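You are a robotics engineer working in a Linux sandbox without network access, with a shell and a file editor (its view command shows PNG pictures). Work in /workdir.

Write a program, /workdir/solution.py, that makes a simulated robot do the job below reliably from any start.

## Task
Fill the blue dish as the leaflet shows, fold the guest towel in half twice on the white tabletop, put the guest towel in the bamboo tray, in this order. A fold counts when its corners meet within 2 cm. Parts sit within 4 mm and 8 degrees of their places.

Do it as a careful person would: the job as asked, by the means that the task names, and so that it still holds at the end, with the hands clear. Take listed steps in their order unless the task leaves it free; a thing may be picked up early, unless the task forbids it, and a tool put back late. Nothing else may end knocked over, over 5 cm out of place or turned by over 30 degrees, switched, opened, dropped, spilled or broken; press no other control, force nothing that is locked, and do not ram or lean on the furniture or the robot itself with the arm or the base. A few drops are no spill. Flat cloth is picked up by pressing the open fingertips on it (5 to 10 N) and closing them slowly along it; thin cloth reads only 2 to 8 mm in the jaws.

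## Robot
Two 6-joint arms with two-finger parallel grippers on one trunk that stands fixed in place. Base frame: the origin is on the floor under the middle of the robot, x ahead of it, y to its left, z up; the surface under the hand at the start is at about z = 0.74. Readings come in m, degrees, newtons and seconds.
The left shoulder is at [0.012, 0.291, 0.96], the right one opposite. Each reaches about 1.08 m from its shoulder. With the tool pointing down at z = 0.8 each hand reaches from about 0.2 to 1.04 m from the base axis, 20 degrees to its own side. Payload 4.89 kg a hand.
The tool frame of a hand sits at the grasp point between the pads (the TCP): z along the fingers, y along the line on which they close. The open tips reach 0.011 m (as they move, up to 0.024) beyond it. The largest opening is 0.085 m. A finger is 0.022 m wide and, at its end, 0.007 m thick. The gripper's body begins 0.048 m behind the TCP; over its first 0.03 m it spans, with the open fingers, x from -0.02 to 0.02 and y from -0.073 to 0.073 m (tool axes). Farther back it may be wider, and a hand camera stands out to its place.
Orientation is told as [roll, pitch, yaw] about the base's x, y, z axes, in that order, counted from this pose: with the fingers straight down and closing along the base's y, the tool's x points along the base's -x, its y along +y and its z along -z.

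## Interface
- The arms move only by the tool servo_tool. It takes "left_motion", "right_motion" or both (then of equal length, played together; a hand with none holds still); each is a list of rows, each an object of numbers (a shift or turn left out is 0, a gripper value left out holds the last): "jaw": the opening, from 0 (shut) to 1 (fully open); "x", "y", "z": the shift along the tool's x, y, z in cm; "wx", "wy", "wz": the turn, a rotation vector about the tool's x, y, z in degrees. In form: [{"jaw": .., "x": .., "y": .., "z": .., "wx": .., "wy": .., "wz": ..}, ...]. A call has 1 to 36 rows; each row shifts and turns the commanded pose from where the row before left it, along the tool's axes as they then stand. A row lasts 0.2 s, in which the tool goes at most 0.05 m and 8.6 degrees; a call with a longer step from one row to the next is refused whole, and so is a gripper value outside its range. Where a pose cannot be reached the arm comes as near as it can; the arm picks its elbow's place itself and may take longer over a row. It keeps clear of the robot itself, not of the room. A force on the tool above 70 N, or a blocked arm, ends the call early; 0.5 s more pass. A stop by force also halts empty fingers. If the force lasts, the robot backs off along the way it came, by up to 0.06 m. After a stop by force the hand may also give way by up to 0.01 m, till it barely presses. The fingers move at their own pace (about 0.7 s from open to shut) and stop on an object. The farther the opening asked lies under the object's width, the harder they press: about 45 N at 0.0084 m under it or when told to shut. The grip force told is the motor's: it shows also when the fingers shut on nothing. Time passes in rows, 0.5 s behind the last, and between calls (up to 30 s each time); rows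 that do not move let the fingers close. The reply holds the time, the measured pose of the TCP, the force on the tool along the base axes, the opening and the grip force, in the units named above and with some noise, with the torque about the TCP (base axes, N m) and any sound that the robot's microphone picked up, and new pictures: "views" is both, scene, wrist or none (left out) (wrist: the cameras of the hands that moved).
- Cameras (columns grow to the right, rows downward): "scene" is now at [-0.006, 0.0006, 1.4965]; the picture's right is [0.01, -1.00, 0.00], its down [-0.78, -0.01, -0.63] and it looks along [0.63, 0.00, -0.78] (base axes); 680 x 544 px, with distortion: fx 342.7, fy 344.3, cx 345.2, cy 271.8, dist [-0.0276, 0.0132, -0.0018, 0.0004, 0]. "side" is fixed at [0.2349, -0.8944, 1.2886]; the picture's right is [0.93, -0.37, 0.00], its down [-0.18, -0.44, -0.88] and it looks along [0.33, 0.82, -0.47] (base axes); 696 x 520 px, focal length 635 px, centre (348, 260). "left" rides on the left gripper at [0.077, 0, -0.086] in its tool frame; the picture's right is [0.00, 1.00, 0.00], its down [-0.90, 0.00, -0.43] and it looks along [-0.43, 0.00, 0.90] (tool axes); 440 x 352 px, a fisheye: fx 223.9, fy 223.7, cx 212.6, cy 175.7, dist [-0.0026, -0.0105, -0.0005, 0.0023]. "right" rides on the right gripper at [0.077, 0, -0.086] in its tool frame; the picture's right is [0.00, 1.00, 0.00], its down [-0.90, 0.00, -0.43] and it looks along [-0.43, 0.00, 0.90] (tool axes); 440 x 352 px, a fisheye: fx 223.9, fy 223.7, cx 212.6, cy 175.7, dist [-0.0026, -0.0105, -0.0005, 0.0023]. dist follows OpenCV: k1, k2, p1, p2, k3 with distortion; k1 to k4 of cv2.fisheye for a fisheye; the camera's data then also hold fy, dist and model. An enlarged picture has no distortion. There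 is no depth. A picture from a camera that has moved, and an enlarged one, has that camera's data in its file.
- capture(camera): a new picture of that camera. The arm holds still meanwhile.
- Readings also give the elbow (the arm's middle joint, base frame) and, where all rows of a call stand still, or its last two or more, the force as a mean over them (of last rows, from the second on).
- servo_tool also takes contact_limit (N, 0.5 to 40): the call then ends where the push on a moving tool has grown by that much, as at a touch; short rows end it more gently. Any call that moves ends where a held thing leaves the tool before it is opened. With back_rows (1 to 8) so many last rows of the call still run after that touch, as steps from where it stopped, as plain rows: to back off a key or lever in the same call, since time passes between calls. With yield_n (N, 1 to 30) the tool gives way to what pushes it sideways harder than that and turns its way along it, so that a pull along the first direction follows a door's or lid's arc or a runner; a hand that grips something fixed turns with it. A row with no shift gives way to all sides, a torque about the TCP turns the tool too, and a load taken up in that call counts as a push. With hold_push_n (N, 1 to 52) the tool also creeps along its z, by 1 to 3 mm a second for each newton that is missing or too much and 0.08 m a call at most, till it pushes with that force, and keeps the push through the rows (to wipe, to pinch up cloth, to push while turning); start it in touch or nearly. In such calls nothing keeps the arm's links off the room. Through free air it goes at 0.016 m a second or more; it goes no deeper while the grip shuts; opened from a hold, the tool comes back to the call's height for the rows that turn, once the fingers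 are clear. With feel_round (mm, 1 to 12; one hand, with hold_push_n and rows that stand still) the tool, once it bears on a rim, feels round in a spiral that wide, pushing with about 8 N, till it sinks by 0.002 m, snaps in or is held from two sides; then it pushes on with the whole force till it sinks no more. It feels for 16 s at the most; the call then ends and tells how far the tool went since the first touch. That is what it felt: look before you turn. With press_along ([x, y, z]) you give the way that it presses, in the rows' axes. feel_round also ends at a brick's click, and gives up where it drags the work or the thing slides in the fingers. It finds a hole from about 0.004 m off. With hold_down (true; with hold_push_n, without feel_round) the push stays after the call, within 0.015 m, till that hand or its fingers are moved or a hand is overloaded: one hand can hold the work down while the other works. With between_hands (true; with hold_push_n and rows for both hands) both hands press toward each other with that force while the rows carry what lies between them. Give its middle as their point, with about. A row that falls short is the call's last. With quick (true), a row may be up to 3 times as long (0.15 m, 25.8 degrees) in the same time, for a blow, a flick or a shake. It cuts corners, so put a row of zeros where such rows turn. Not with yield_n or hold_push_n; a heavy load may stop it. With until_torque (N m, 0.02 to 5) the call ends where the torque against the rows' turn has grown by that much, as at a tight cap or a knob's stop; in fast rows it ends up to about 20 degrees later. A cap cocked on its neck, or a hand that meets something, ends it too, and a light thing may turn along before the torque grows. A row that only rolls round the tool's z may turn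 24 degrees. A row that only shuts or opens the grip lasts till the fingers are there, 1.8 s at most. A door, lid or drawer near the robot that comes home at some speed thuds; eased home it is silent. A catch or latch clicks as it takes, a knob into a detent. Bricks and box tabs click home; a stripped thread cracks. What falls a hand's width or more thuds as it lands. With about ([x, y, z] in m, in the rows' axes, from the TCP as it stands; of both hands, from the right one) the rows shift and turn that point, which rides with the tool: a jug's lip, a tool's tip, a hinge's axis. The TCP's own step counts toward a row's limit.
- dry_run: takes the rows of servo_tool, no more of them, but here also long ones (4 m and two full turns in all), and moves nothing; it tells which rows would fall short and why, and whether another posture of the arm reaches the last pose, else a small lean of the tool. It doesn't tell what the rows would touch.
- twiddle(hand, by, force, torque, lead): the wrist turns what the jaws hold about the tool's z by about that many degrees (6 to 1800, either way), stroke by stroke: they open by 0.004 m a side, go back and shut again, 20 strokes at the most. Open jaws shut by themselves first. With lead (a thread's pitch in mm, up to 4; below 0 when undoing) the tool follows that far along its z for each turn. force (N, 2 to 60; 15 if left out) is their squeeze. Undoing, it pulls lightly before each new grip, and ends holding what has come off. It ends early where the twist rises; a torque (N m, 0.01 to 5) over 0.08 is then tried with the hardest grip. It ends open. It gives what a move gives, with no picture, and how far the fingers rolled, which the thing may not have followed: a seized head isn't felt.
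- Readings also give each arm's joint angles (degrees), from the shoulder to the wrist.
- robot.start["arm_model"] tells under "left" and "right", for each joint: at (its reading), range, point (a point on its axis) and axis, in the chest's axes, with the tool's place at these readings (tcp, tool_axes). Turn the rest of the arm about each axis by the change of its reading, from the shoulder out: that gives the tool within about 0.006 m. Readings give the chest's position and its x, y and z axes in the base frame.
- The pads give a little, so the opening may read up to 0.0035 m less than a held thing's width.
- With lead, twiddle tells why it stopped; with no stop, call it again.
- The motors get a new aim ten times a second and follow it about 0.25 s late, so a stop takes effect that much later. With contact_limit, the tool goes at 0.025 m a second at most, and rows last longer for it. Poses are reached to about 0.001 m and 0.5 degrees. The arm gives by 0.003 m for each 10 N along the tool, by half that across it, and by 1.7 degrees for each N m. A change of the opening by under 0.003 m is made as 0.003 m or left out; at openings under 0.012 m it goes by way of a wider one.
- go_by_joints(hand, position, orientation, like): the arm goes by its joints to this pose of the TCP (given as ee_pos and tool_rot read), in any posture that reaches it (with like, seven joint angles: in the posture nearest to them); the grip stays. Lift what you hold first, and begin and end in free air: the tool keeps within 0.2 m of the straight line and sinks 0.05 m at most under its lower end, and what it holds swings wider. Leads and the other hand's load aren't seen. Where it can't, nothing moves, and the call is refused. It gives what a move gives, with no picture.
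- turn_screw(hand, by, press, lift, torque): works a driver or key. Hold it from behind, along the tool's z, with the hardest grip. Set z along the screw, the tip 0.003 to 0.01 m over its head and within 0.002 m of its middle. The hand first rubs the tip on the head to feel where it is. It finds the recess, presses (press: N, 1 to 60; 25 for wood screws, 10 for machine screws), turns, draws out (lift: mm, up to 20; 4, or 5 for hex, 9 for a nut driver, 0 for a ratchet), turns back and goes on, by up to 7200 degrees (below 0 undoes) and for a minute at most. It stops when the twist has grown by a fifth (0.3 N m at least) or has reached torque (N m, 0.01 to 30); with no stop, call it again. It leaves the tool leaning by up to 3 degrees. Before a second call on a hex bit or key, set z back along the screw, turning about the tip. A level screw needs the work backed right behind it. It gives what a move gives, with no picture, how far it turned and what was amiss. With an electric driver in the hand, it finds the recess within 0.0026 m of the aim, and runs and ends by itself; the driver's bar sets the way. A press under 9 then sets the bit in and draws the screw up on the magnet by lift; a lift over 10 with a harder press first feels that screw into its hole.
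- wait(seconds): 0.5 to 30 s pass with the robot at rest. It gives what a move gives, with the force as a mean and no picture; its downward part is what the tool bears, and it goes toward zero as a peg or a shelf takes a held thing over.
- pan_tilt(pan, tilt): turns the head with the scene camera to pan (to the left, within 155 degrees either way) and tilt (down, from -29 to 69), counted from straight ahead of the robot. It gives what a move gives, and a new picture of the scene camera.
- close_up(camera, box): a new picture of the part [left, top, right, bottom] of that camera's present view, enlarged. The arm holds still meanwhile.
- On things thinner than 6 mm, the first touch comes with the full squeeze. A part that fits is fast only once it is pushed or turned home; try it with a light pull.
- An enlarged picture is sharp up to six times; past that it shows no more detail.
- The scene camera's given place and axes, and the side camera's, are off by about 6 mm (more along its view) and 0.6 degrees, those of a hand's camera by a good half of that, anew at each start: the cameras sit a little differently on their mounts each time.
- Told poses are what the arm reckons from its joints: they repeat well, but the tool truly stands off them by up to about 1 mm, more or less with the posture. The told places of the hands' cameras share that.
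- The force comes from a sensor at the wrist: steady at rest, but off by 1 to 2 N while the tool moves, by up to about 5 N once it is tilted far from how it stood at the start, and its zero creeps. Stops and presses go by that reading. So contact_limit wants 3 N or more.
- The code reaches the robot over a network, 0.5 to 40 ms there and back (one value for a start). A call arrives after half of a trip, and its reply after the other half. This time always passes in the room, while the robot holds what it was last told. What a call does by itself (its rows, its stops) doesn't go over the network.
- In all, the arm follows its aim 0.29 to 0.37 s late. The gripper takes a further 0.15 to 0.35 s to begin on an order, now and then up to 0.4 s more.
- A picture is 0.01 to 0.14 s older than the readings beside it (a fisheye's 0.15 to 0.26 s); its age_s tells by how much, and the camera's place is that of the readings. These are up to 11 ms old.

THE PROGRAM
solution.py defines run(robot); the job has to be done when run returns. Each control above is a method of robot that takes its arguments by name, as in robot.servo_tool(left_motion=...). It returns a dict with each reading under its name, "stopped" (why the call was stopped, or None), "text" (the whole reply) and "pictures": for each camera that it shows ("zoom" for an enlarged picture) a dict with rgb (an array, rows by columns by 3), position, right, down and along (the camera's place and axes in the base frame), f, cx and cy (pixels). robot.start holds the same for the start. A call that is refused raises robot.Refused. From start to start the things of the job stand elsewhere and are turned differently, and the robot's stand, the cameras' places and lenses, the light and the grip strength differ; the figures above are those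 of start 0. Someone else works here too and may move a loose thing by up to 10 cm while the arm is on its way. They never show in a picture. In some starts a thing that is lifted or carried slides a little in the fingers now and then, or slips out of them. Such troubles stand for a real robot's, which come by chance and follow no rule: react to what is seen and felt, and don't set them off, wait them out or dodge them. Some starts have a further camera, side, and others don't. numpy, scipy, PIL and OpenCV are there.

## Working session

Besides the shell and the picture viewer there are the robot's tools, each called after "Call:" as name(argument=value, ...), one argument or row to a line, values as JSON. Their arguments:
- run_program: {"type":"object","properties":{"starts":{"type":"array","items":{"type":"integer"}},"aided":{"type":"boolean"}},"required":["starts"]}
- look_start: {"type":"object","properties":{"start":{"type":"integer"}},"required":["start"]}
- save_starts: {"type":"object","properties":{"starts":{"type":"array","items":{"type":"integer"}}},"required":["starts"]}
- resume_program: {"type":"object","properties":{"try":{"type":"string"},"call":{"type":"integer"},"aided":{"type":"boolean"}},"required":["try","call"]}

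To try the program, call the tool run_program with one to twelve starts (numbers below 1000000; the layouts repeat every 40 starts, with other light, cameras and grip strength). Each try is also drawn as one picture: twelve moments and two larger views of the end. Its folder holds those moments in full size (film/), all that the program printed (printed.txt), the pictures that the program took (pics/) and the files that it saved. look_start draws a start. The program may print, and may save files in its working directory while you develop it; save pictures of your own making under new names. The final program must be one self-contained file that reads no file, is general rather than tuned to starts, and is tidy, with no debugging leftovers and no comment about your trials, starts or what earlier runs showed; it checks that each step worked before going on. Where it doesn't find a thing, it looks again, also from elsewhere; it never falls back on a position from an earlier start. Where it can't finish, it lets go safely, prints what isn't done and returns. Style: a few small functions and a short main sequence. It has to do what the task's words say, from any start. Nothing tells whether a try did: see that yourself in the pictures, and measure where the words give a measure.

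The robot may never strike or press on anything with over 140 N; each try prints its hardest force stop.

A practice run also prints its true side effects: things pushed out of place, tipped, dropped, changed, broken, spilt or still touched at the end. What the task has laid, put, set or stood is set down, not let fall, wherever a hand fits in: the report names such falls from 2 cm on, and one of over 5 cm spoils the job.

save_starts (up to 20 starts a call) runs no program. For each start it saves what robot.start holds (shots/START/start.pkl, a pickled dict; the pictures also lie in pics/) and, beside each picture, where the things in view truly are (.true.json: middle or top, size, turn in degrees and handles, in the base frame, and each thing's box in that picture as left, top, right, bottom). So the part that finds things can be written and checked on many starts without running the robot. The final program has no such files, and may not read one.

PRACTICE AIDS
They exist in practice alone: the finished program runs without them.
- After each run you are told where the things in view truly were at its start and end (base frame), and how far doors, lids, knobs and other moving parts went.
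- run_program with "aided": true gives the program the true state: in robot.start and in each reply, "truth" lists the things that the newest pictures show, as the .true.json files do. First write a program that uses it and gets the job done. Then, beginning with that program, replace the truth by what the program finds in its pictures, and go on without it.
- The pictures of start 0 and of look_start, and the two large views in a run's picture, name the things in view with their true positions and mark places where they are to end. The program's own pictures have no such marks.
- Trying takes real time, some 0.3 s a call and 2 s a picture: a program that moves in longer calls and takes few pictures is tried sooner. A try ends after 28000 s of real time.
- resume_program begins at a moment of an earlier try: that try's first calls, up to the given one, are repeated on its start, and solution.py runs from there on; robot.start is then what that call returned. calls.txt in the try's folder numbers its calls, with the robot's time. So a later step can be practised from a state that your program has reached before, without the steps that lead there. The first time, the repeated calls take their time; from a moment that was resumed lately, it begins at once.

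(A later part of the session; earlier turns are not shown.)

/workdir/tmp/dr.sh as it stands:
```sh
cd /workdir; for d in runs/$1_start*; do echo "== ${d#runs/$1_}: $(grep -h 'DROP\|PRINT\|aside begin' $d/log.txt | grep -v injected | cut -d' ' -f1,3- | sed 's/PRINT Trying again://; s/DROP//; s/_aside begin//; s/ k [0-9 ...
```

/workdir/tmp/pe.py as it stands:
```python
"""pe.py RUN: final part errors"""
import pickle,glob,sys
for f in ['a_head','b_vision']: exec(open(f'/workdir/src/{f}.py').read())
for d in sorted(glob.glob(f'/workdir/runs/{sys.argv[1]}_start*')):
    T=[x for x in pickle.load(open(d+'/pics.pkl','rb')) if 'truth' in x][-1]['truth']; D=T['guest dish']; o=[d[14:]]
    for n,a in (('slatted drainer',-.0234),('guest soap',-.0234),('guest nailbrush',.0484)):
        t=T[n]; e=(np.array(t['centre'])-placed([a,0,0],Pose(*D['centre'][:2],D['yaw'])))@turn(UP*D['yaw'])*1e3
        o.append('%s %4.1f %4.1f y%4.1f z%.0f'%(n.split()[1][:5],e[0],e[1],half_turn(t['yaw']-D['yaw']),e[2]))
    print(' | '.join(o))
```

Call:
run_program(
  starts=[81,82,83,84,87,88,89,90,94,95],
  aided=true,
)

```text
start 81: the program crashed; ended at 110 s after 58 calls; force stops 0; side effects: guest grid is still touched; picture: runs/021_start81/film.png
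truly, at the start (base frame, m): guest dish middle [0.625, -0.335, 0.748], turned -80.0 degrees; slatted drainer middle [0.762, -0.271, 0.748], turned -36.0 degrees; guest soap middle [0.811, -0.5, 0.751], turned 130.0 degrees; guest nailbrush middle [0.854, -0.27, 0.754], turned 165.0 degrees; guest towel middle [0.74, -0.001, 0.743], its own corners [[0.571, 0.198, 0.743], [0.625, -0.22, 0.743], [0.9, -0.196, 0.743], [0.847, 0.222, 0.743]], 100% lying open; white tabletop top [0.87, 0.0, 0.74], turned -90.0 degrees; bamboo tray top [0.73, 0.385, 0.745], turned -90.0 degrees; bamboo tray middle [0.73, 0.385, 0.751], turned -90.0 degrees; leaflet middle [1.016, -0.327, 0.873], turned -93.0 degrees
truly, at the end (base frame, m): guest dish middle [0.625, -0.335, 0.748], turned -80.0 degrees; slatted drainer middle [0.621, -0.311, 0.797], turned -81.0 degrees; guest soap middle [0.811, -0.5, 0.751], turned 130.0 degrees; guest nailbrush middle [0.854, -0.27, 0.754], turned 165.0 degrees; guest towel middle [0.74, -0.001, 0.743], its own corners [[0.571, 0.198, 0.743], [0.625, -0.22, 0.743], [0.9, -0.196, 0.743], [0.847, 0.222, 0.743]], 100% lying open; white tabletop top [0.87, 0.0, 0.74], turned -90.0 degrees; bamboo tray top [0.73, 0.385, 0.745], turned -90.0 degrees; leaflet middle [1.016, -0.327, 0.873], turned -93.0 degrees
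Traceback (most recent call last):
  File "solution.py", line 973, in run
    try: (main if 'main' in globals() else _run)(SPY)
         ~~~~~~~~~~~~~~~~~~~~~~~~~~~~~~~~~~~~~~~^^^^^
  File "solution.py", line 875, in main
    try: fill_dish(rig, survey(rig, TRAY))
         ~~~~~~~~~^^^^^^^^^^^^^^^^^^^^^^^^
  File "solution.py", line 611, in fill_dish
    dish = put_in_dish(rig, part, dish, tray)
  File "solution.py", line 600, in put_in_dish
    landed = set_down(rig, part, dish, tray)
  File "solution.py", line 914, in g
    try: r = f(rig, *a, **k)
             ~^^^^^^^^^^^^^^
  File "solution.py", line 570, in set_down
    slide, dish = line_up(rig, part, dish, tray)
                  ~~~~~~~^^^^^^^^^^^^^^^^^^^^^^^
  File "solution.py", line 861, in line_up
    if part.thing.name in DROPPED: return _line_up(rig, part, dish, tray)
                                          ~~~~~~~~^^^^^^^^^^^^^^^^^^^^^^^
  File "solution.py", line 556, in line_up
    slide = slide_in_hand(rig, picture, part)
  File "solution.py", line 542, in slide_in_hand
    for pose, match, _ in sightings(picture, part.thing, meant, [meant.lift]):
        ^^^^^^^^^^^^^^
ValueError: too many values to unpack (expected 3)

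start 82: the program crashed; ended at 109 s after 58 calls; force stops 0; side effects: guest grid is still touched; picture: runs/021_start82/film.png
truly, at the start (base frame, m): guest dish middle [0.537, -0.416, 0.748], turned 70.0 degrees; slatted drainer middle [0.786, -0.249, 0.748], turned 144.0 degrees; guest soap middle [0.5, -0.275, 0.751], turned -163.0 degrees; guest nailbrush middle [0.673, -0.313, 0.754], turned -122.0 degrees; guest towel middle [0.599, 0.076, 0.743], its own corners [[0.439, 0.281, 0.743], [0.477, -0.138, 0.743], [0.753, -0.124, 0.743], [0.715, 0.295, 0.743]], 100% lying open; white tabletop top [0.77, 0.05, 0.74], turned -90.0 degrees; bamboo tray top [0.63, 0.435, 0.745], turned -90.0 degrees
truly, at the end (base frame, m): guest dish middle [0.537, -0.416, 0.748], turned 70.0 degrees; slatted drainer middle [0.53, -0.439, 0.797], turned -110.0 degrees; guest soap middle [0.5, -0.275, 0.751], turned -163.0 degrees; guest nailbrush middle [0.673, -0.313, 0.754], turned -122.0 degrees; guest towel middle [0.599, 0.076, 0.743], its own corners [[0.439, 0.281, 0.743], [0.477, -0.138, 0.743], [0.753, -0.124, 0.743], [0.715, 0.295, 0.743]], 100% lying open; white tabletop top [0.77, 0.05, 0.74], turned -90.0 degrees; bamboo tray top [0.63, 0.435, 0.745], turned -90.0 degrees
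Traceback (most recent call last):
  File "solution.py", line 973, in run
    try: (main if 'main' in globals() else _run)(SPY)
         ~~~~~~~~~~~~~~~~~~~~~~~~~~~~~~~~~~~~~~~^^^^^
  File "solution.py", line 875, in main
    try: fill_dish(rig, survey(rig, TRAY))
         ~~~~~~~~~^^^^^^^^^^^^^^^^^^^^^^^^
  File "solution.py", line 611, in fill_dish
    dish = put_in_dish(rig, part, dish, tray)
  File "solution.py", line 600, in put_in_dish
    landed = set_down(rig, part, dish, tray)
  File "solution.py", line 914, in g
    try: r = f(rig, *a, **k)
             ~^^^^^^^^^^^^^^
  File "solution.py", line 570, in set_down
    slide, dish = line_up(rig, part, dish, tray)
                  ~~~~~~~^^^^^^^^^^^^^^^^^^^^^^^
  File "solution.py", line 861, in line_up
    if part.thing.name in DROPPED: return _line_up(rig, part, dish, tray)
                                          ~~~~~~~~^^^^^^^^^^^^^^^^^^^^^^^
  File "solution.py", line 556, in line_up
    slide = slide_in_hand(rig, picture, part)
  File "solution.py", line 542, in slide_in_hand
    for pose, match, _ in sightings(picture, part.thing, meant, [meant.lift]):
        ^^^^^^^^^^^^^^
ValueError: too many values to unpack (expected 3)

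start 83: the program ran to its end; ended at 291 s after 160 calls; force stops 0; side effects: none; picture: runs/021_start83/film.png
truly, at the start (base frame, m): guest dish middle [0.579, -0.284, 0.748], turned -170.0 degrees; slatted drainer middle [0.806, -0.357, 0.748], turned -49.0 degrees; guest soap middle [0.757, -0.528, 0.751], turned -43.0 degrees; guest nailbrush middle [0.772, -0.256, 0.754], turned -41.0 degrees; guest towel middle [0.69, -0.001, 0.743], its own corners [[0.521, 0.198, 0.743], [0.575, -0.22, 0.743], [0.85, -0.196, 0.743], [0.797, 0.222, 0.743]], 100% lying open; white tabletop top [0.82, 0.0, 0.74], turned -90.0 degrees; bamboo tray top [0.68, 0.385, 0.745], turned -90.0 degrees; bamboo tray middle [0.68, 0.385, 0.751], turned -90.0 degrees
truly, at the end (base frame, m): guest dish middle [0.58, -0.284, 0.748], turned -170.0 degrees; slatted drainer middle [0.663, -0.318, 0.758], turned 0.0 degrees; guest soap middle [0.757, -0.528, 0.751], turned -43.0 degrees; guest nailbrush middle [0.772, -0.256, 0.754], turned -41.0 degrees; guest towel middle [0.69, -0.001, 0.743], its own corners [[0.521, 0.198, 0.743], [0.575, -0.22, 0.743], [0.85, -0.196, 0.743], [0.797, 0.222, 0.743]], 100% lying open; white tabletop top [0.82, 0.0, 0.74], turned -90.0 degrees; bamboo tray top [0.68, 0.385, 0.745], turned -90.0 degrees

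start 84: the program ran to its end; ended at 323 s after 184 calls; force stops 0; side effects: none; picture: runs/021_start84/film.png
truly, at the start (base frame, m): guest dish middle [0.627, -0.428, 0.748], turned 171.0 degrees; slatted drainer middle [0.768, -0.341, 0.748], turned 93.0 degrees; guest soap middle [0.868, -0.37, 0.751], turned -74.0 degrees; guest nailbrush middle [0.72, -0.527, 0.754], turned 33.0 degrees; guest towel middle [0.715, -0.028, 0.743], its own corners [[0.554, 0.176, 0.743], [0.594, -0.243, 0.743], [0.87, -0.227, 0.743], [0.829, 0.191, 0.743]], 100% lying open; white tabletop top [0.87, -0.05, 0.74], turned -90.0 degrees; bamboo tray top [0.73, 0.335, 0.745], turned -90.0 degrees
truly, at the end (base frame, m): guest dish middle [0.627, -0.428, 0.748], turned 171.0 degrees; slatted drainer middle [0.711, -0.437, 0.757], turned 171.0 degrees; guest soap middle [0.868, -0.37, 0.751], turned -74.0 degrees; guest nailbrush middle [0.72, -0.527, 0.754], turned 33.0 degrees; guest towel middle [0.715, -0.028, 0.743], its own corners [[0.554, 0.176, 0.743], [0.594, -0.243, 0.743], [0.87, -0.227, 0.743], [0.829, 0.191, 0.743]], 100% lying open; white tabletop top [0.87, -0.05, 0.74], turned -90.0 degrees; bamboo tray top [0.73, 0.335, 0.745], turned -90.0 degrees

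start 87: the program crashed; ended at 141 s after 70 calls; force stops 0; side effects: guest grid is still touched; picture: runs/021_start87/film.png
truly, at the start (base frame, m): guest dish middle [0.464, -0.47, 0.748], turned 60.0 degrees; slatted drainer middle [0.708, -0.415, 0.748], turned -84.0 degrees; guest soap middle [0.608, -0.32, 0.751], turned 71.0 degrees; guest nailbrush middle [0.586, -0.438, 0.754], turned 52.0 degrees; guest towel middle [0.606, -0.043, 0.743], its own corners [[0.422, 0.141, 0.743], [0.509, -0.27, 0.743], [0.781, -0.224, 0.743], [0.694, 0.188, 0.743]], 100% lying open; white tabletop top [0.72, -0.05, 0.74], turned -90.0 degrees; bamboo tray top [0.58, 0.335, 0.745], turned -90.0 degrees; bamboo tray middle [0.58, 0.335, 0.751], turned -90.0 degrees
truly, at the end (base frame, m): guest dish middle [0.464, -0.47, 0.748], turned 60.0 degrees; slatted drainer middle [0.453, -0.49, 0.791], turned 60.0 degrees; guest soap middle [0.608, -0.32, 0.751], turned 71.0 degrees; guest nailbrush middle [0.586, -0.438, 0.754], turned 52.0 degrees; guest towel middle [0.606, -0.043, 0.743], its own corners [[0.422, 0.141, 0.743], [0.509, -0.27, 0.743], [0.781, -0.224, 0.743], [0.694, 0.188, 0.743]], 100% lying open; white tabletop top [0.72, -0.05, 0.74], turned -90.0 degrees; bamboo tray top [0.58, 0.335, 0.745], turned -90.0 degrees
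Traceback (most recent call last):
  File "solution.py", line 973, in run
    try: (main if 'main' in globals() else _run)(SPY)
         ~~~~~~~~~~~~~~~~~~~~~~~~~~~~~~~~~~~~~~~^^^^^
  File "solution.py", line 875, in main
    try: fill_dish(rig, survey(rig, TRAY))
         ~~~~~~~~~^^^^^^^^^^^^^^^^^^^^^^^^
  File "solution.py", line 611, in fill_dish
    dish = put_in_dish(rig, part, dish, tray)
  File "solution.py", line 600, in put_in_dish
    landed = set_down(rig, part, dish, tray)
  File "solution.py", line 914, in g
    try: r = f(rig, *a, **k)
             ~^^^^^^^^^^^^^^
  File "solution.py", line 570, in set_down
    slide, dish = line_up(rig, part, dish, tray)
                  ~~~~~~~^^^^^^^^^^^^^^^^^^^^^^^
  File "solution.py", line 861, in line_up
    if part.thing.name in DROPPED: return _line_up(rig, part, dish, tray)
                                          ~~~~~~~~^^^^^^^^^^^^^^^^^^^^^^^
  File "solution.py", line 556, in line_up
    slide = slide_in_hand(rig, picture, part)
  File "solution.py", line 542, in slide_in_hand
    for pose, match, _ in sightings(picture, part.thing, meant, [meant.lift]):
        ^^^^^^^^^^^^^^
ValueError: too many values to unpack (expected 3)

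start 88: the program crashed; ended at 107 s after 58 calls; force stops 0; side effects: guest grid is still touched; picture: runs/021_start88/film.png
truly, at the start (base frame, m): guest dish middle [0.605, -0.273, 0.748], turned 179.0 degrees; slatted drainer middle [0.706, -0.457, 0.748], turned 132.0 degrees; guest soap middle [0.745, -0.205, 0.751], turned -100.0 degrees; guest nailbrush middle [0.842, -0.24, 0.754], turned -65.0 degrees; guest towel middle [0.745, 0.05, 0.743], its own corners [[0.571, 0.244, 0.743], [0.636, -0.172, 0.743], [0.91, -0.14, 0.743], [0.845, 0.276, 0.743]], 100% lying open; white tabletop top [0.82, 0.05, 0.74], turned -90.0 degrees; bamboo tray top [0.68, 0.435, 0.745], turned -90.0 degrees
truly, at the end (base frame, m): guest dish middle [0.605, -0.273, 0.748], turned 179.0 degrees; slatted drainer middle [0.628, -0.273, 0.797], turned 179.0 degrees; guest soap middle [0.745, -0.205, 0.751], turned -100.0 degrees; guest nailbrush middle [0.842, -0.24, 0.754], turned -65.0 degrees; guest towel middle [0.745, 0.05, 0.743], its own corners [[0.571, 0.244, 0.743], [0.636, -0.172, 0.743], [0.91, -0.14, 0.743], [0.845, 0.276, 0.743]], 100% lying open; white tabletop top [0.82, 0.05, 0.74], turned -90.0 degrees; bamboo tray top [0.68, 0.435, 0.745], turned -90.0 degrees; leaflet middle [1.029, -0.279, 0.873], turned -94.0 degrees
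Traceback (most recent call last):
  File "solution.py", line 973, in run
    try: (main if 'main' in globals() else _run)(SPY)
         ~~~~~~~~~~~~~~~~~~~~~~~~~~~~~~~~~~~~~~~^^^^^
  File "solution.py", line 875, in main
    try: fill_dish(rig, survey(rig, TRAY))
         ~~~~~~~~~^^^^^^^^^^^^^^^^^^^^^^^^
  File "solution.py", line 611, in fill_dish
    dish = put_in_dish(rig, part, dish, tray)
  File "solution.py", line 600, in put_in_dish
    landed = set_down(rig, part, dish, tray)
  File "solution.py", line 914, in g
    try: r = f(rig, *a, **k)
             ~^^^^^^^^^^^^^^
  File "solution.py", line 570, in set_down
    slide, dish = line_up(rig, part, dish, tray)
                  ~~~~~~~^^^^^^^^^^^^^^^^^^^^^^^
  File "solution.py", line 861, in line_up
    if part.thing.name in DROPPED: return _line_up(rig, part, dish, tray)
                                          ~~~~~~~~^^^^^^^^^^^^^^^^^^^^^^^
  File "solution.py", line 556, in line_up
    slide = slide_in_hand(rig, picture, part)
  File "solution.py", line 542, in slide_in_hand
    for pose, match, _ in sightings(picture, part.thing, meant, [meant.lift]):
        ^^^^^^^^^^^^^^
ValueError: too many values to unpack (expected 3)

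start 89: the program ran to its end; ended at 289 s after 172 calls; force stops 0; side effects: none; picture: runs/021_start89/film.png
truly, at the start (base frame, m): guest dish middle [0.768, -0.255, 0.748], turned 26.0 degrees; slatted drainer middle [0.802, -0.456, 0.748], turned -32.0 degrees; guest soap middle [0.91, -0.379, 0.751], turned 59.0 degrees; guest nailbrush middle [0.567, -0.32, 0.754], turned -26.0 degrees; guest towel middle [0.771, 0.079, 0.743], its own corners [[0.597, 0.273, 0.743], [0.662, -0.143, 0.743], [0.937, -0.111, 0.743], [0.871, 0.305, 0.743]], 100% lying open; white tabletop top [0.87, 0.05, 0.74], turned -90.0 degrees; bamboo tray top [0.73, 0.435, 0.745], turned -90.0 degrees; bamboo tray middle [0.73, 0.435, 0.751], turned -90.0 degrees
truly, at the end (base frame, m): guest dish middle [0.767, -0.255, 0.748], turned 26.0 degrees; slatted drainer middle [0.749, -0.275, 0.76], turned 18.0 degrees; guest soap middle [0.91, -0.379, 0.751], turned 59.0 degrees; guest nailbrush middle [0.567, -0.32, 0.754], turned -26.0 degrees; guest towel middle [0.771, 0.079, 0.743], its own corners [[0.597, 0.273, 0.743], [0.662, -0.143, 0.743], [0.937, -0.111, 0.743], [0.871, 0.305, 0.743]], 100% lying open; white tabletop top [0.87, 0.05, 0.74], turned -90.0 degrees; bamboo tray top [0.73, 0.435, 0.745], turned -90.0 degrees

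start 90: the program crashed; ended at 228 s after 107 calls; force stops 0; side effects: guest grid is still touched; picture: runs/021_start90/film.png
truly, at the start (base frame, m): guest dish middle [0.682, -0.456, 0.748], turned -101.0 degrees; slatted drainer middle [0.582, -0.324, 0.748], turned -174.0 degrees; guest soap middle [0.859, -0.349, 0.751], turned 15.0 degrees; guest nailbrush middle [0.847, -0.443, 0.754], turned -87.0 degrees; guest towel middle [0.716, -0.043, 0.743], its own corners [[0.549, 0.156, 0.743], [0.601, -0.261, 0.743], [0.876, -0.238, 0.743], [0.824, 0.18, 0.743]], 100% lying open; white tabletop top [0.87, -0.05, 0.74], turned -90.0 degrees; bamboo tray top [0.73, 0.335, 0.745], turned -90.0 degrees
truly, at the end (base frame, m): guest dish middle [0.679, -0.44, 0.748], turned -95.0 degrees; slatted drainer middle [0.682, -0.415, 0.797], turned 84.0 degrees; guest soap middle [0.859, -0.349, 0.751], turned 15.0 degrees; guest nailbrush middle [0.847, -0.443, 0.754], turned -87.0 degrees; guest towel middle [0.716, -0.043, 0.743], its own corners [[0.549, 0.156, 0.743], [0.601, -0.261, 0.743], [0.876, -0.238, 0.743], [0.824, 0.18, 0.743]], 100% lying open; white tabletop top [0.87, -0.05, 0.74], turned -90.0 degrees; bamboo tray top [0.73, 0.335, 0.745], turned -90.0 degrees; leaflet middle [1.077, -0.317, 0.873], turned -85.0 degrees
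Traceback (most recent call last):
  File "solution.py", line 973, in run
    try: (main if 'main' in globals() else _run)(SPY)
         ~~~~~~~~~~~~~~~~~~~~~~~~~~~~~~~~~~~~~~~^^^^^
  File "solution.py", line 875, in main
    try: fill_dish(rig, survey(rig, TRAY))
         ~~~~~~~~~^^^^^^^^^^^^^^^^^^^^^^^^
  File "solution.py", line 611, in fill_dish
    dish = put_in_dish(rig, part, dish, tray)
  File "solution.py", line 600, in put_in_dish
    landed = set_down(rig, part, dish, tray)
  File "solution.py", line 914, in g
    try: r = f(rig, *a, **k)
             ~^^^^^^^^^^^^^^
  File "solution.py", line 570, in set_down
    slide, dish = line_up(rig, part, dish, tray)
                  ~~~~~~~^^^^^^^^^^^^^^^^^^^^^^^
  File "solution.py", line 861, in line_up
    if part.thing.name in DROPPED: return _line_up(rig, part, dish, tray)
                                          ~~~~~~~~^^^^^^^^^^^^^^^^^^^^^^^
  File "solution.py", line 556, in line_up
    slide = slide_in_hand(rig, picture, part)
  File "solution.py", line 542, in slide_in_hand
    for pose, match, _ in sightings(picture, part.thing, meant, [meant.lift]):
        ^^^^^^^^^^^^^^
ValueError: too many values to unpack (expected 3)

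start 94: the program crashed; ended at 94 s after 51 calls; force stops 0; side effects: guest grid is still touched; picture: runs/021_start94/film.png
truly, at the start (base frame, m): guest dish middle [0.56, -0.2, 0.748], turned 136.0 degrees; slatted drainer middle [0.761, -0.373, 0.748], turned 45.0 degrees; guest soap middle [0.71, -0.241, 0.751], turned -133.0 degrees; guest nailbrush middle [0.827, -0.266, 0.754], turned 76.0 degrees; guest towel middle [0.72, 0.102, 0.743], its own corners [[0.56, 0.307, 0.743], [0.597, -0.112, 0.743], [0.873, -0.099, 0.743], [0.836, 0.32, 0.743]], 100% lying open; white tabletop top [0.82, 0.1, 0.74], turned -90.0 degrees; bamboo tray top [0.68, 0.485, 0.745], turned -90.0 degrees; bamboo tray middle [0.68, 0.485, 0.751], turned -90.0 degrees
truly, at the end (base frame, m): guest dish middle [0.56, -0.2, 0.748], turned 136.0 degrees; slatted drainer middle [0.576, -0.216, 0.796], turned -44.0 degrees; guest soap middle [0.71, -0.241, 0.751], turned -133.0 degrees; guest nailbrush middle [0.827, -0.266, 0.754], turned 76.0 degrees; guest towel middle [0.72, 0.102, 0.743], its own corners [[0.56, 0.307, 0.743], [0.597, -0.112, 0.743], [0.873, -0.099, 0.743], [0.836, 0.32, 0.743]], 100% lying open; white tabletop top [0.82, 0.1, 0.74], turned -90.0 degrees; bamboo tray top [0.68, 0.485, 0.745], turned -90.0 degrees; leaflet middle [1.006, -0.226, 0.873], turned -94.0 degrees
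Traceback (most recent call last):
  File "solution.py", line 973, in run
    try: (main if 'main' in globals() else _run)(SPY)
         ~~~~~~~~~~~~~~~~~~~~~~~~~~~~~~~~~~~~~~~^^^^^
  File "solution.py", line 875, in main
    try: fill_dish(rig, survey(rig, TRAY))
         ~~~~~~~~~^^^^^^^^^^^^^^^^^^^^^^^^
  File "solution.py", line 611, in fill_dish
    dish = put_in_dish(rig, part, dish, tray)
  File "solution.py", line 600, in put_in_dish
    landed = set_down(rig, part, dish, tray)
  File "solution.py", line 914, in g
    try: r = f(rig, *a, **k)
             ~^^^^^^^^^^^^^^
  File "solution.py", line 570, in set_down
    slide, dish = line_up(rig, part, dish, tray)
                  ~~~~~~~^^^^^^^^^^^^^^^^^^^^^^^
  File "solution.py", line 861, in line_up
    if part.thing.name in DROPPED: return _line_up(rig, part, dish, tray)
                                          ~~~~~~~~^^^^^^^^^^^^^^^^^^^^^^^
  File "solution.py", line 556, in line_up
    slide = slide_in_hand(rig, picture, part)
  File "solution.py", line 542, in slide_in_hand
    for pose, match, _ in sightings(picture, part.thing, meant, [meant.lift]):
        ^^^^^^^^^^^^^^
ValueError: too many values to unpack (expected 3)

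start 95: the program crashed; ended at 207 s after 123 calls; force stops 0; side effects: guest grid is still touched; picture: runs/021_start95/film.png
truly, at the start (base frame, m): guest dish middle [0.646, -0.45, 0.748], turned -179.0 degrees; slatted drainer middle [0.766, -0.224, 0.748], turned -4.0 degrees; guest soap middle [0.881, -0.267, 0.751], turned 133.0 degrees; guest nailbrush middle [0.731, -0.356, 0.754], turned 159.0 degrees; guest towel middle [0.771, 0.071, 0.743], its own corners [[0.588, 0.257, 0.743], [0.672, -0.156, 0.743], [0.945, -0.111, 0.743], [0.861, 0.301, 0.743]], 100% lying open; white tabletop top [0.87, 0.05, 0.74], turned -90.0 degrees; bamboo tray top [0.73, 0.435, 0.745], turned -90.0 degrees; bamboo tray middle [0.73, 0.435, 0.751], turned -90.0 degrees
truly, at the end (base frame, m): guest dish middle [0.646, -0.451, 0.748], turned -179.0 degrees; slatted drainer middle [0.668, -0.451, 0.794], turned 0.0 degrees; guest soap middle [0.881, -0.267, 0.751], turned 133.0 degrees; guest nailbrush middle [0.734, -0.311, 0.754], turned 159.0 degrees; guest towel middle [0.771, 0.071, 0.743], its own corners [[0.588, 0.257, 0.743], [0.672, -0.156, 0.743], [0.945, -0.111, 0.743], [0.861, 0.301, 0.743]], 100% lying open; white tabletop top [0.87, 0.05, 0.74], turned -90.0 degrees; bamboo tray top [0.73, 0.435, 0.745], turned -90.0 degrees; leaflet middle [1.065, -0.256, 0.873], turned -83.0 degrees
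Traceback (most recent call last):
  File "solution.py", line 973, in run
    try: (main if 'main' in globals() else _run)(SPY)
         ~~~~~~~~~~~~~~~~~~~~~~~~~~~~~~~~~~~~~~~^^^^^
  File "solution.py", line 875, in main
    try: fill_dish(rig, survey(rig, TRAY))
         ~~~~~~~~~^^^^^^^^^^^^^^^^^^^^^^^^
  File "solution.py", line 611, in fill_dish
    dish = put_in_dish(rig, part, dish, tray)
  File "solution.py", line 600, in put_in_dish
    landed = set_down(rig, part, dish, tray)
  File "solution.py", line 914, in g
    try: r = f(rig, *a, **k)
             ~^^^^^^^^^^^^^^
  File "solution.py", line 570, in set_down
    slide, dish = line_up(rig, part, dish, tray)
                  ~~~~~~~^^^^^^^^^^^^^^^^^^^^^^^
  File "solution.py", line 861, in line_up
    if part.thing.name in DROPPED: return _line_up(rig, part, dish, tray)
                                          ~~~~~~~~^^^^^^^^^^^^^^^^^^^^^^^
  File "solution.py", line 556, in line_up
    slide = slide_in_hand(rig, picture, part)
  File "solution.py", line 542, in slide_in_hand
    for pose, match, _ in sightings(picture, part.thing, meant, [meant.lift]):
        ^^^^^^^^^^^^^^
ValueError: too many values to unpack (expected 3)
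```

```bash
cd /workdir; sh tmp/dr.sh 021
```

```text
== start81: #29  drainer off 63 z 0.748 tilt 0;#38 draw;
== start82: #29  drainer off 76 z 0.757 tilt 17;#38 draw;
== start83: #31  drainer off 45 z 0.764 tilt 0;#40 put;#59  notdown drainer;#69  notdown drainer;#79  notdown drainer;#89  notdown drainer;#99  notdown drainer;#109  notdown drainer;#119  notdown drainer;#129  notdown drainer;#139  notdown drainer;#149  notdown drainer;#156 PRINT END the drainer is not in its place;
== start84: #31  drainer off 5 z 0.759 tilt 12;#38 put;#43  notdown drainer;#50 put;#55  notdown drainer;#62 put;#67  notdown drainer;#74 put;#79  notdown drainer;#86 put;#91  notdown drainer;#98 put;#103  notdown drainer;#110 put;#126 put;#131  notdown drainer;#138 put;#143  notdown drainer;#150 put;#155  notdown drainer;#162 put;#180 PRINT END the drainer is not in its place;
== start87: #29  SLIP;#43  SLIP;#54  the drainer notin;
== start88: #29  drainer off 65 z 0.757 tilt 15;#38 draw;
== start89: #29  drainer off 10 z 0.76 tilt 13;#36 put;#41  notdown drainer;#48 put;#53  notdown drainer;#60 put;#65  notdown drainer;#72 put;#77  notdown drainer;#84 put;#89  notdown drainer;#96 put;#101  notdown drainer;#108 put;#113  notdown drainer;#120 put;#125  notdown drainer;#132 put;#137  notdown drainer;#144 put;#149  notdown drainer;#156 put;#161  notdown drainer;#168 PRINT END the drainer is not in its place;
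== start90: #31  drainer off 2 z 0.753 tilt 0;#38 put;#54 put;#70 draw;#87 draw;
== start94: #35  drainer off 99 z 0.748 tilt 0;
== start95: #35  drainer off 69 z 0.768 tilt 37;#53 draw;#77 draw;#101 draw;
021_start81 | drain -0.9  0.2 y-1.0 z57 | soap 218.2 154.5 y30.0 z11 | nailb -72.6 236.8 y65.0 z14
021_start82 | drain -0.6 -1.3 y 0.0 z57 | soap 143.2 83.0 y-53.0 z11 | nailb 94.9 -92.6 y-12.0 z14
021_start83 | drain -52.4 47.9 y-10.0 z18 | soap -108.5 271.0 y-53.0 z11 | nailb -242.3  5.8 y-51.0 z14
021_start84 | drain -61.0 -4.3 y 0.0 z17 | soap -205.6 -95.0 y-65.0 z11 | nailb -155.7 83.2 y42.0 z14
021_start87 | drain  0.6 -0.5 y 0.0 z51 | soap 225.3 -49.7 y11.0 z11 | nailb 40.3 -89.7 y-8.0 z14
021_start88 | drain  0.4 -0.4 y 0.0 z57 | soap -115.4 -70.4 y81.0 z11 | nailb -284.8 -37.1 y-64.0 z14
021_start89 | drain -1.5 -10.1 y-8.0 z20 | soap 97.6 -174.1 y33.0 z11 | nailb -256.7 29.3 y-52.0 z14
021_start90 | drain -1.8  0.8 y-1.0 z57 | soap -82.9 171.4 y-70.0 z11 | nailb -60.1 167.6 y 8.0 z14
021_start94 | drain  0.8  0.4 y 0.0 z56 | soap -113.0 -74.7 y-89.0 z11 | nailb -286.3 -138.0 y-60.0 z14
021_start95 | drain  1.4  0.4 y-1.0 z54 | soap -214.8 -179.9 y-48.0 z11 | nailb -138.8 -138.4 y-22.0 z14
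```

```bash
cd /workdir; wc -l src/*.py; cat src/a_head.py src/b_vision.py
```

```text
   55 src/a_head.py
  162 src/b_vision.py
  154 src/c_rig.py
   88 src/d_find.py
  153 src/e_dish.py
  227 src/f_towel.py
   18 src/g_main.py
  857 total
"""Fill the soap dish, fold the guest towel twice and lay it in the bamboo tray."""
from collections import namedtuple
from contextlib import contextmanager, suppress

import cv2
import numpy as np
from scipy.optimize import least_squares
from scipy.spatial.transform import Rotation

TABLE = 0.74
UP = np.array([0.0, 0.0, 1.0])


class Failed(Exception):
    """A step could not be done."""


# ---------------------------------------------------------------- geometry

def unit(v):
    return np.asarray(v, float) / np.linalg.norm(v)


def distance(a, b):
    """The distance as seen from above."""
    return np.hypot(a[0] - b[0], a[1] - b[1])


def heading(v):
    return np.degrees(np.arctan2(v[1], v[0]))


def direction(yaw):
    return np.array([np.cos(np.radians(yaw)), np.sin(np.radians(yaw)), 0.0])


def turn(rotation_vector):
    return Rotation.from_rotvec(rotation_vector, degrees=True).as_matrix()


def half_turn(yaw):
    """The same line as yaw, told between -90 and 90 degrees."""
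    return (yaw + 90) % 180 - 90


def at(point, height):
    """The point at that height over the table."""
    return np.array([point[0], point[1], TABLE + height])


def box(length, width, low, high, rounding=0.0):
    """Centres of the corner roundings of a box that is given in millimetres."""
    x, y = length / 2 - rounding, width / 2 - rounding
    return np.array([(i, j, k) for i in (-x, x) for j in (-y, y) for k in (low + rounding, high - rounding)]) / 1000


# ---------------------------------------------------------------- things

# A thing's colour is told against the table's white: its range of hues, its least chroma and its least brightness.
# Its points, swollen by its rounding, span its outline.
Thing = namedtuple("Thing", "name hues chroma brightness points rounding", defaults=[0.0])
# A thing's pose: yaw in degrees, lift is the height of its foot over the table.
Pose = namedtuple("Pose", "x y yaw lift", defaults=[0.0])

DISH = Thing("dish", (105, 160), 0.13, 0.0, np.vstack([box(143, 65.7, 8, 16, 3.6), box(143, 63, 0, 8, 3.6)]), 0.0036)
DRAINER = Thing("drainer", (-75, -51), 0.22, 0.25, np.vstack([box(84.4, 54.3, 13.5, 17), box(69, 54.3, 0, 13)]))
SOAP = Thing("soap", (-15, 40), 0.14, 0.25, box(67.6, 43.4, 0, 22, 5), 0.005)
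BRUSH = Thing("nailbrush", (-51.5, -22), 0.18, 0.0, box(31.5, 53.5, 12, 28, 4.2), 0.0042)
TRAY = Thing("tray", (-75, -48), 0.22, 0.0, box(320, 230, 0, 22, 5), 0.005)
TOWEL = Thing("towel", (165, 205), 0.15, 0.0, box(277, 421, 0, 5))
# The points of things that lie on their side or on their back.
TOPPLED = {"soap": [box(22, 67.6, 0, 43.4, 5)], "nailbrush": [box(16, 53.5, 0, 31.5, 4.2), box(31.5, 53.5, 0, 16, 4.2)]}


def size(thing):
    """Length, width and height of the top."""
    return thing.points.max(0) * [2, 2, 1] + np.array([2, 2, 1]) * thing.rounding


def placed(points, pose):
    return np.asarray(points) @ turn(UP * pose.yaw).T + at(pose, pose.lift)


def offsets(points, pose):
    """How far points lie from a pose's middle, along and across it."""
    return np.abs((points - at(pose, 0)) @ turn(UP * pose.yaw))[..., :2]


# ---------------------------------------------------------------- pictures

SIDES = np.array([direction(yaw)[:2] for yaw in range(0, 360, 6)])


def project(picture, points):
    """Pixels and depths of points in a picture without distortion."""
    offset = np.asarray(points) - picture["position"]
    depth = offset @ picture["along"]
    plane = np.stack([offset @ picture["right"], offset @ picture["down"]], -1) / depth[..., None]
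    return plane * picture["f"] + [picture["cx"], picture["cy"]], depth


def on_level(picture, pixels, height):
    """Where the rays through pixels meet the level at that height over the table."""
    plane = (np.asarray(pixels, float) - [picture["cx"], picture["cy"]]) / picture["f"]
    rays = plane @ np.array([picture["right"], picture["down"]]) + picture["along"]
    return picture["position"] + rays * ((TABLE + height - picture["position"][2]) / rays[..., 2:])


def colours(rgb):
    """Hue, chroma and brightness of each pixel against the white of the table."""
    logs = np.log(cv2.GaussianBlur(rgb.astype(np.float32), (0, 0), 1.2) + 4)
    pale = (np.abs(logs[..., [0, 2]] - logs[..., [1]] - [0.04, -0.08]) < [0.13, 0.17]).all(-1)
    whites = logs[pale] if pale.any() else logs.reshape(-1, 3)
    whites = whites[whites[:, 1] >= np.median(whites[:, 1])]
    red, blue = (logs[..., k] - logs[..., 1] - np.median(whites[:, k] - whites[:, 1]) for k in (0, 2))
    return np.degrees(np.arctan2(blue, red)), np.hypot(red, blue), np.exp(logs.max(-1) - np.median(whites[:, 1]))


def outlines(picture, thing, streak=0.0, gap=0.006):
    """The outlines, in pixels, of the patches in the thing's colour, largest first. Streaks are cut off and gaps bridged."""
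    hue, chroma, brightness = colours(picture["rgb"])
    low, high = thing.hues
    mask = (((hue - low) % 360 < high - low) & (chroma > thing.chroma) & (brightness > thing.brightness)).astype(np.uint8)
    for finger in picture["fingers"]:
        cv2.fillConvexPoly(mask, cv2.convexHull(project(picture, finger)[0].round().astype(np.int32)), 0)
    scale = picture["f"] / (picture["position"][2] - TABLE)
    streak, gap = (int(width / 2 * scale) * 2 + 3 for width in (streak, gap))
    mask = cv2.morphologyEx(mask, cv2.MORPH_OPEN, cv2.getStructuringElement(cv2.MORPH_ELLIPSE, (streak, streak)))
    mask = cv2.morphologyEx(mask, cv2.MORPH_CLOSE, np.ones((gap, gap), np.uint8))
    found = cv2.findContours(mask, cv2.RETR_EXTERNAL, cv2.CHAIN_APPROX_NONE)[0]
    return [outline[:, 0] for outline in sorted(found, key=cv2.contourArea, reverse=True) if cv2.contourArea(outline) > 40]


def misfit(picture, hull, thing, pose):
    """By how many pixels a patch's hull stands out from the thing's shape on every side."""
    pixels, depth = project(picture, placed(thing.points, pose))
    return (hull @ SIDES.T).max(0) - (pixels @ SIDES.T + (thing.rounding * picture["f"] / depth)[:, None]).max(0)


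def fit(picture, hull, thing, guess, free):
    """The pose near guess in which the thing, hidden in part or not, shows this hull, and the share of sides that match."""
    def misfits(values):
        gaps = misfit(picture, hull, thing, Pose(*values, *guess[free:]))
        return np.where(gaps > 0, gaps, -2 * np.log1p(np.abs(gaps) / 2))
    result = least_squares(misfits, guess[:free], x_scale=[0.001, 0.001, 1, 0.001][:free], max_nfev=40)
    result = least_squares(misfits, result.x, x_scale=[0.001, 0.001, 1, 0.001][:free], max_nfev=40, loss="cauchy", f_scale=1.5)
    return Pose(*result.x, *guess[free:]), np.exp(-(result.fun / 2.5) ** 2).mean()


Sighting = namedtuple("Sighting", "pose match hull thing picture")


def sighting(picture, hull, hulls, thing, start, free):
    """The thing fitted to a hull and to the other pieces of it that show."""
    pose = fit(picture, hull, thing, start, free)[0]
    pieces = np.vstack([hull] + [piece for piece in hulls if misfit(picture, piece, thing, pose).max() < 6])
    return Sighting(*fit(picture, pieces, thing, pose, free), pieces, thing, picture)


def sightings(picture, thing, guess=None, lifts=()):
    """Where the thing may be, the likeliest first. Near a guess it may be hidden in part or seen in pieces.

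    With lifts, it may stand at one of these heights instead of the guess's or, less likely, at any other.
    """
    lift, ahead = (guess.lift, guess.yaw) if guess else (0.0, 0.0)
    cleanings = (0, 0.006), (0.002, 0), (0.007, 0.006), (0.012, 0)
    hulls = [cv2.convexHull(outline)[:, 0] for cleaning in cleanings for outline in outlines(picture, thing, *cleaning)]
    found = []
    for hull in hulls:
        flat = on_level(picture, hull, lift + thing.points[:, 2].mean())[:, :2].astype(np.float32)
        if not (0.02 if guess else 0.5) < cv2.contourArea(flat) / size(thing)[:2].prod() < 2.5:
            continue
        (x, y), _, yaw = cv2.minAreaRect(flat)
        starts = [Pose(x, y, yaw, lift), Pose(x, y, yaw + 90, lift)] + [guess] * bool(guess)
        plain = [sighting(picture, hull, hulls, thing, start, 3) for start in starts]
        best = max(plain, key=lambda seen: seen.match).pose
        found += [(seen, 0.0) for seen in plain]
        found += [(sighting(picture, hull, hulls, thing, best._replace(lift=other), 3), 0.08) for other in lifts if other != lift]
        found += [(sighting(picture, hull, hulls, thing, best, 4), 0.2)] if lifts else []
    found.sort(key=lambda pair: pair[1] - pair[0].match + (2 * distance(pair[0].pose, guess) if guess else 0))
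    return [seen._replace(pose=seen.pose._replace(yaw=ahead + half_turn(seen.pose.yaw - ahead))) for seen, _ in found
            if -0.005 < seen.pose.lift < 0.06 and (not guess or distance(seen.pose, guess) < 0.14)]


def clutter(picture, seen):
    """Places in a picture that are taken up by things other than the sighted one."""
    taken = colours(picture["rgb"])[1] > 0.22
    rows, columns = np.nonzero(taken[::3, ::3])
    places = on_level(picture, np.stack([columns, rows], -1) * 3, 0.015)
    own = cv2.convexHull(on_level(seen.picture, seen.hull, 0.015)[:, :2].astype(np.float32))
    return places[[cv2.pointPolygonTest(own, place[:2], True) < -0.003 for place in places]]


def corrected(picture, error):
    """The picture with its camera shifted (mm) and turned (degrees) along the camera's own axes."""
    axes = np.array([picture["right"], picture["down"], picture["along"]], float)
    right, down, along = turn(error[3:]).T @ axes
    return dict(picture, position=picture["position"] + error[:3] @ axes / 1000, right=right, down=down, along=along)


def mount_error(views):
    """The camera's error on its mount that makes all sightings of a thing agree, and the misfit left."""
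    def misfits(values):
        gaps = [misfit(corrected(seen.picture, values[3:]), seen.hull, seen.thing, Pose(*values[:3])) for seen in views]
        return np.concatenate([*gaps, values[3:] / [2, 2, 3, 0.15, 0.15, 0.15]])
    result = least_squares(misfits, [*views[-1].pose[:3]] + [0] * 6, x_scale=[0.001, 0.001] + [1] * 7, loss="soft_l1", f_scale=1.5)
    return result.x[3:], np.abs(result.fun[:-6]).mean()


def divider_side(picture, dish):
    """Above 0 if the dish's divider lies ahead of its middle, below 0 if behind."""
    along, across = np.meshgrid(np.arange(-40, 40.1, 0.5), np.arange(-18, 18.1, 1.0))
    pixels = project(picture, placed(np.stack([along, across, 0 * along + 14], -1) / 1000, dish))[0]
    grey = cv2.remap(picture["rgb"].mean(-1).astype(np.float32), pixels.astype(np.float32), None, cv2.INTER_LINEAR)
    edges = np.abs(np.diff(np.log(np.median(grey, 0) + 4)))
    return edges[-56:].sum() - edges[:56].sum()
```

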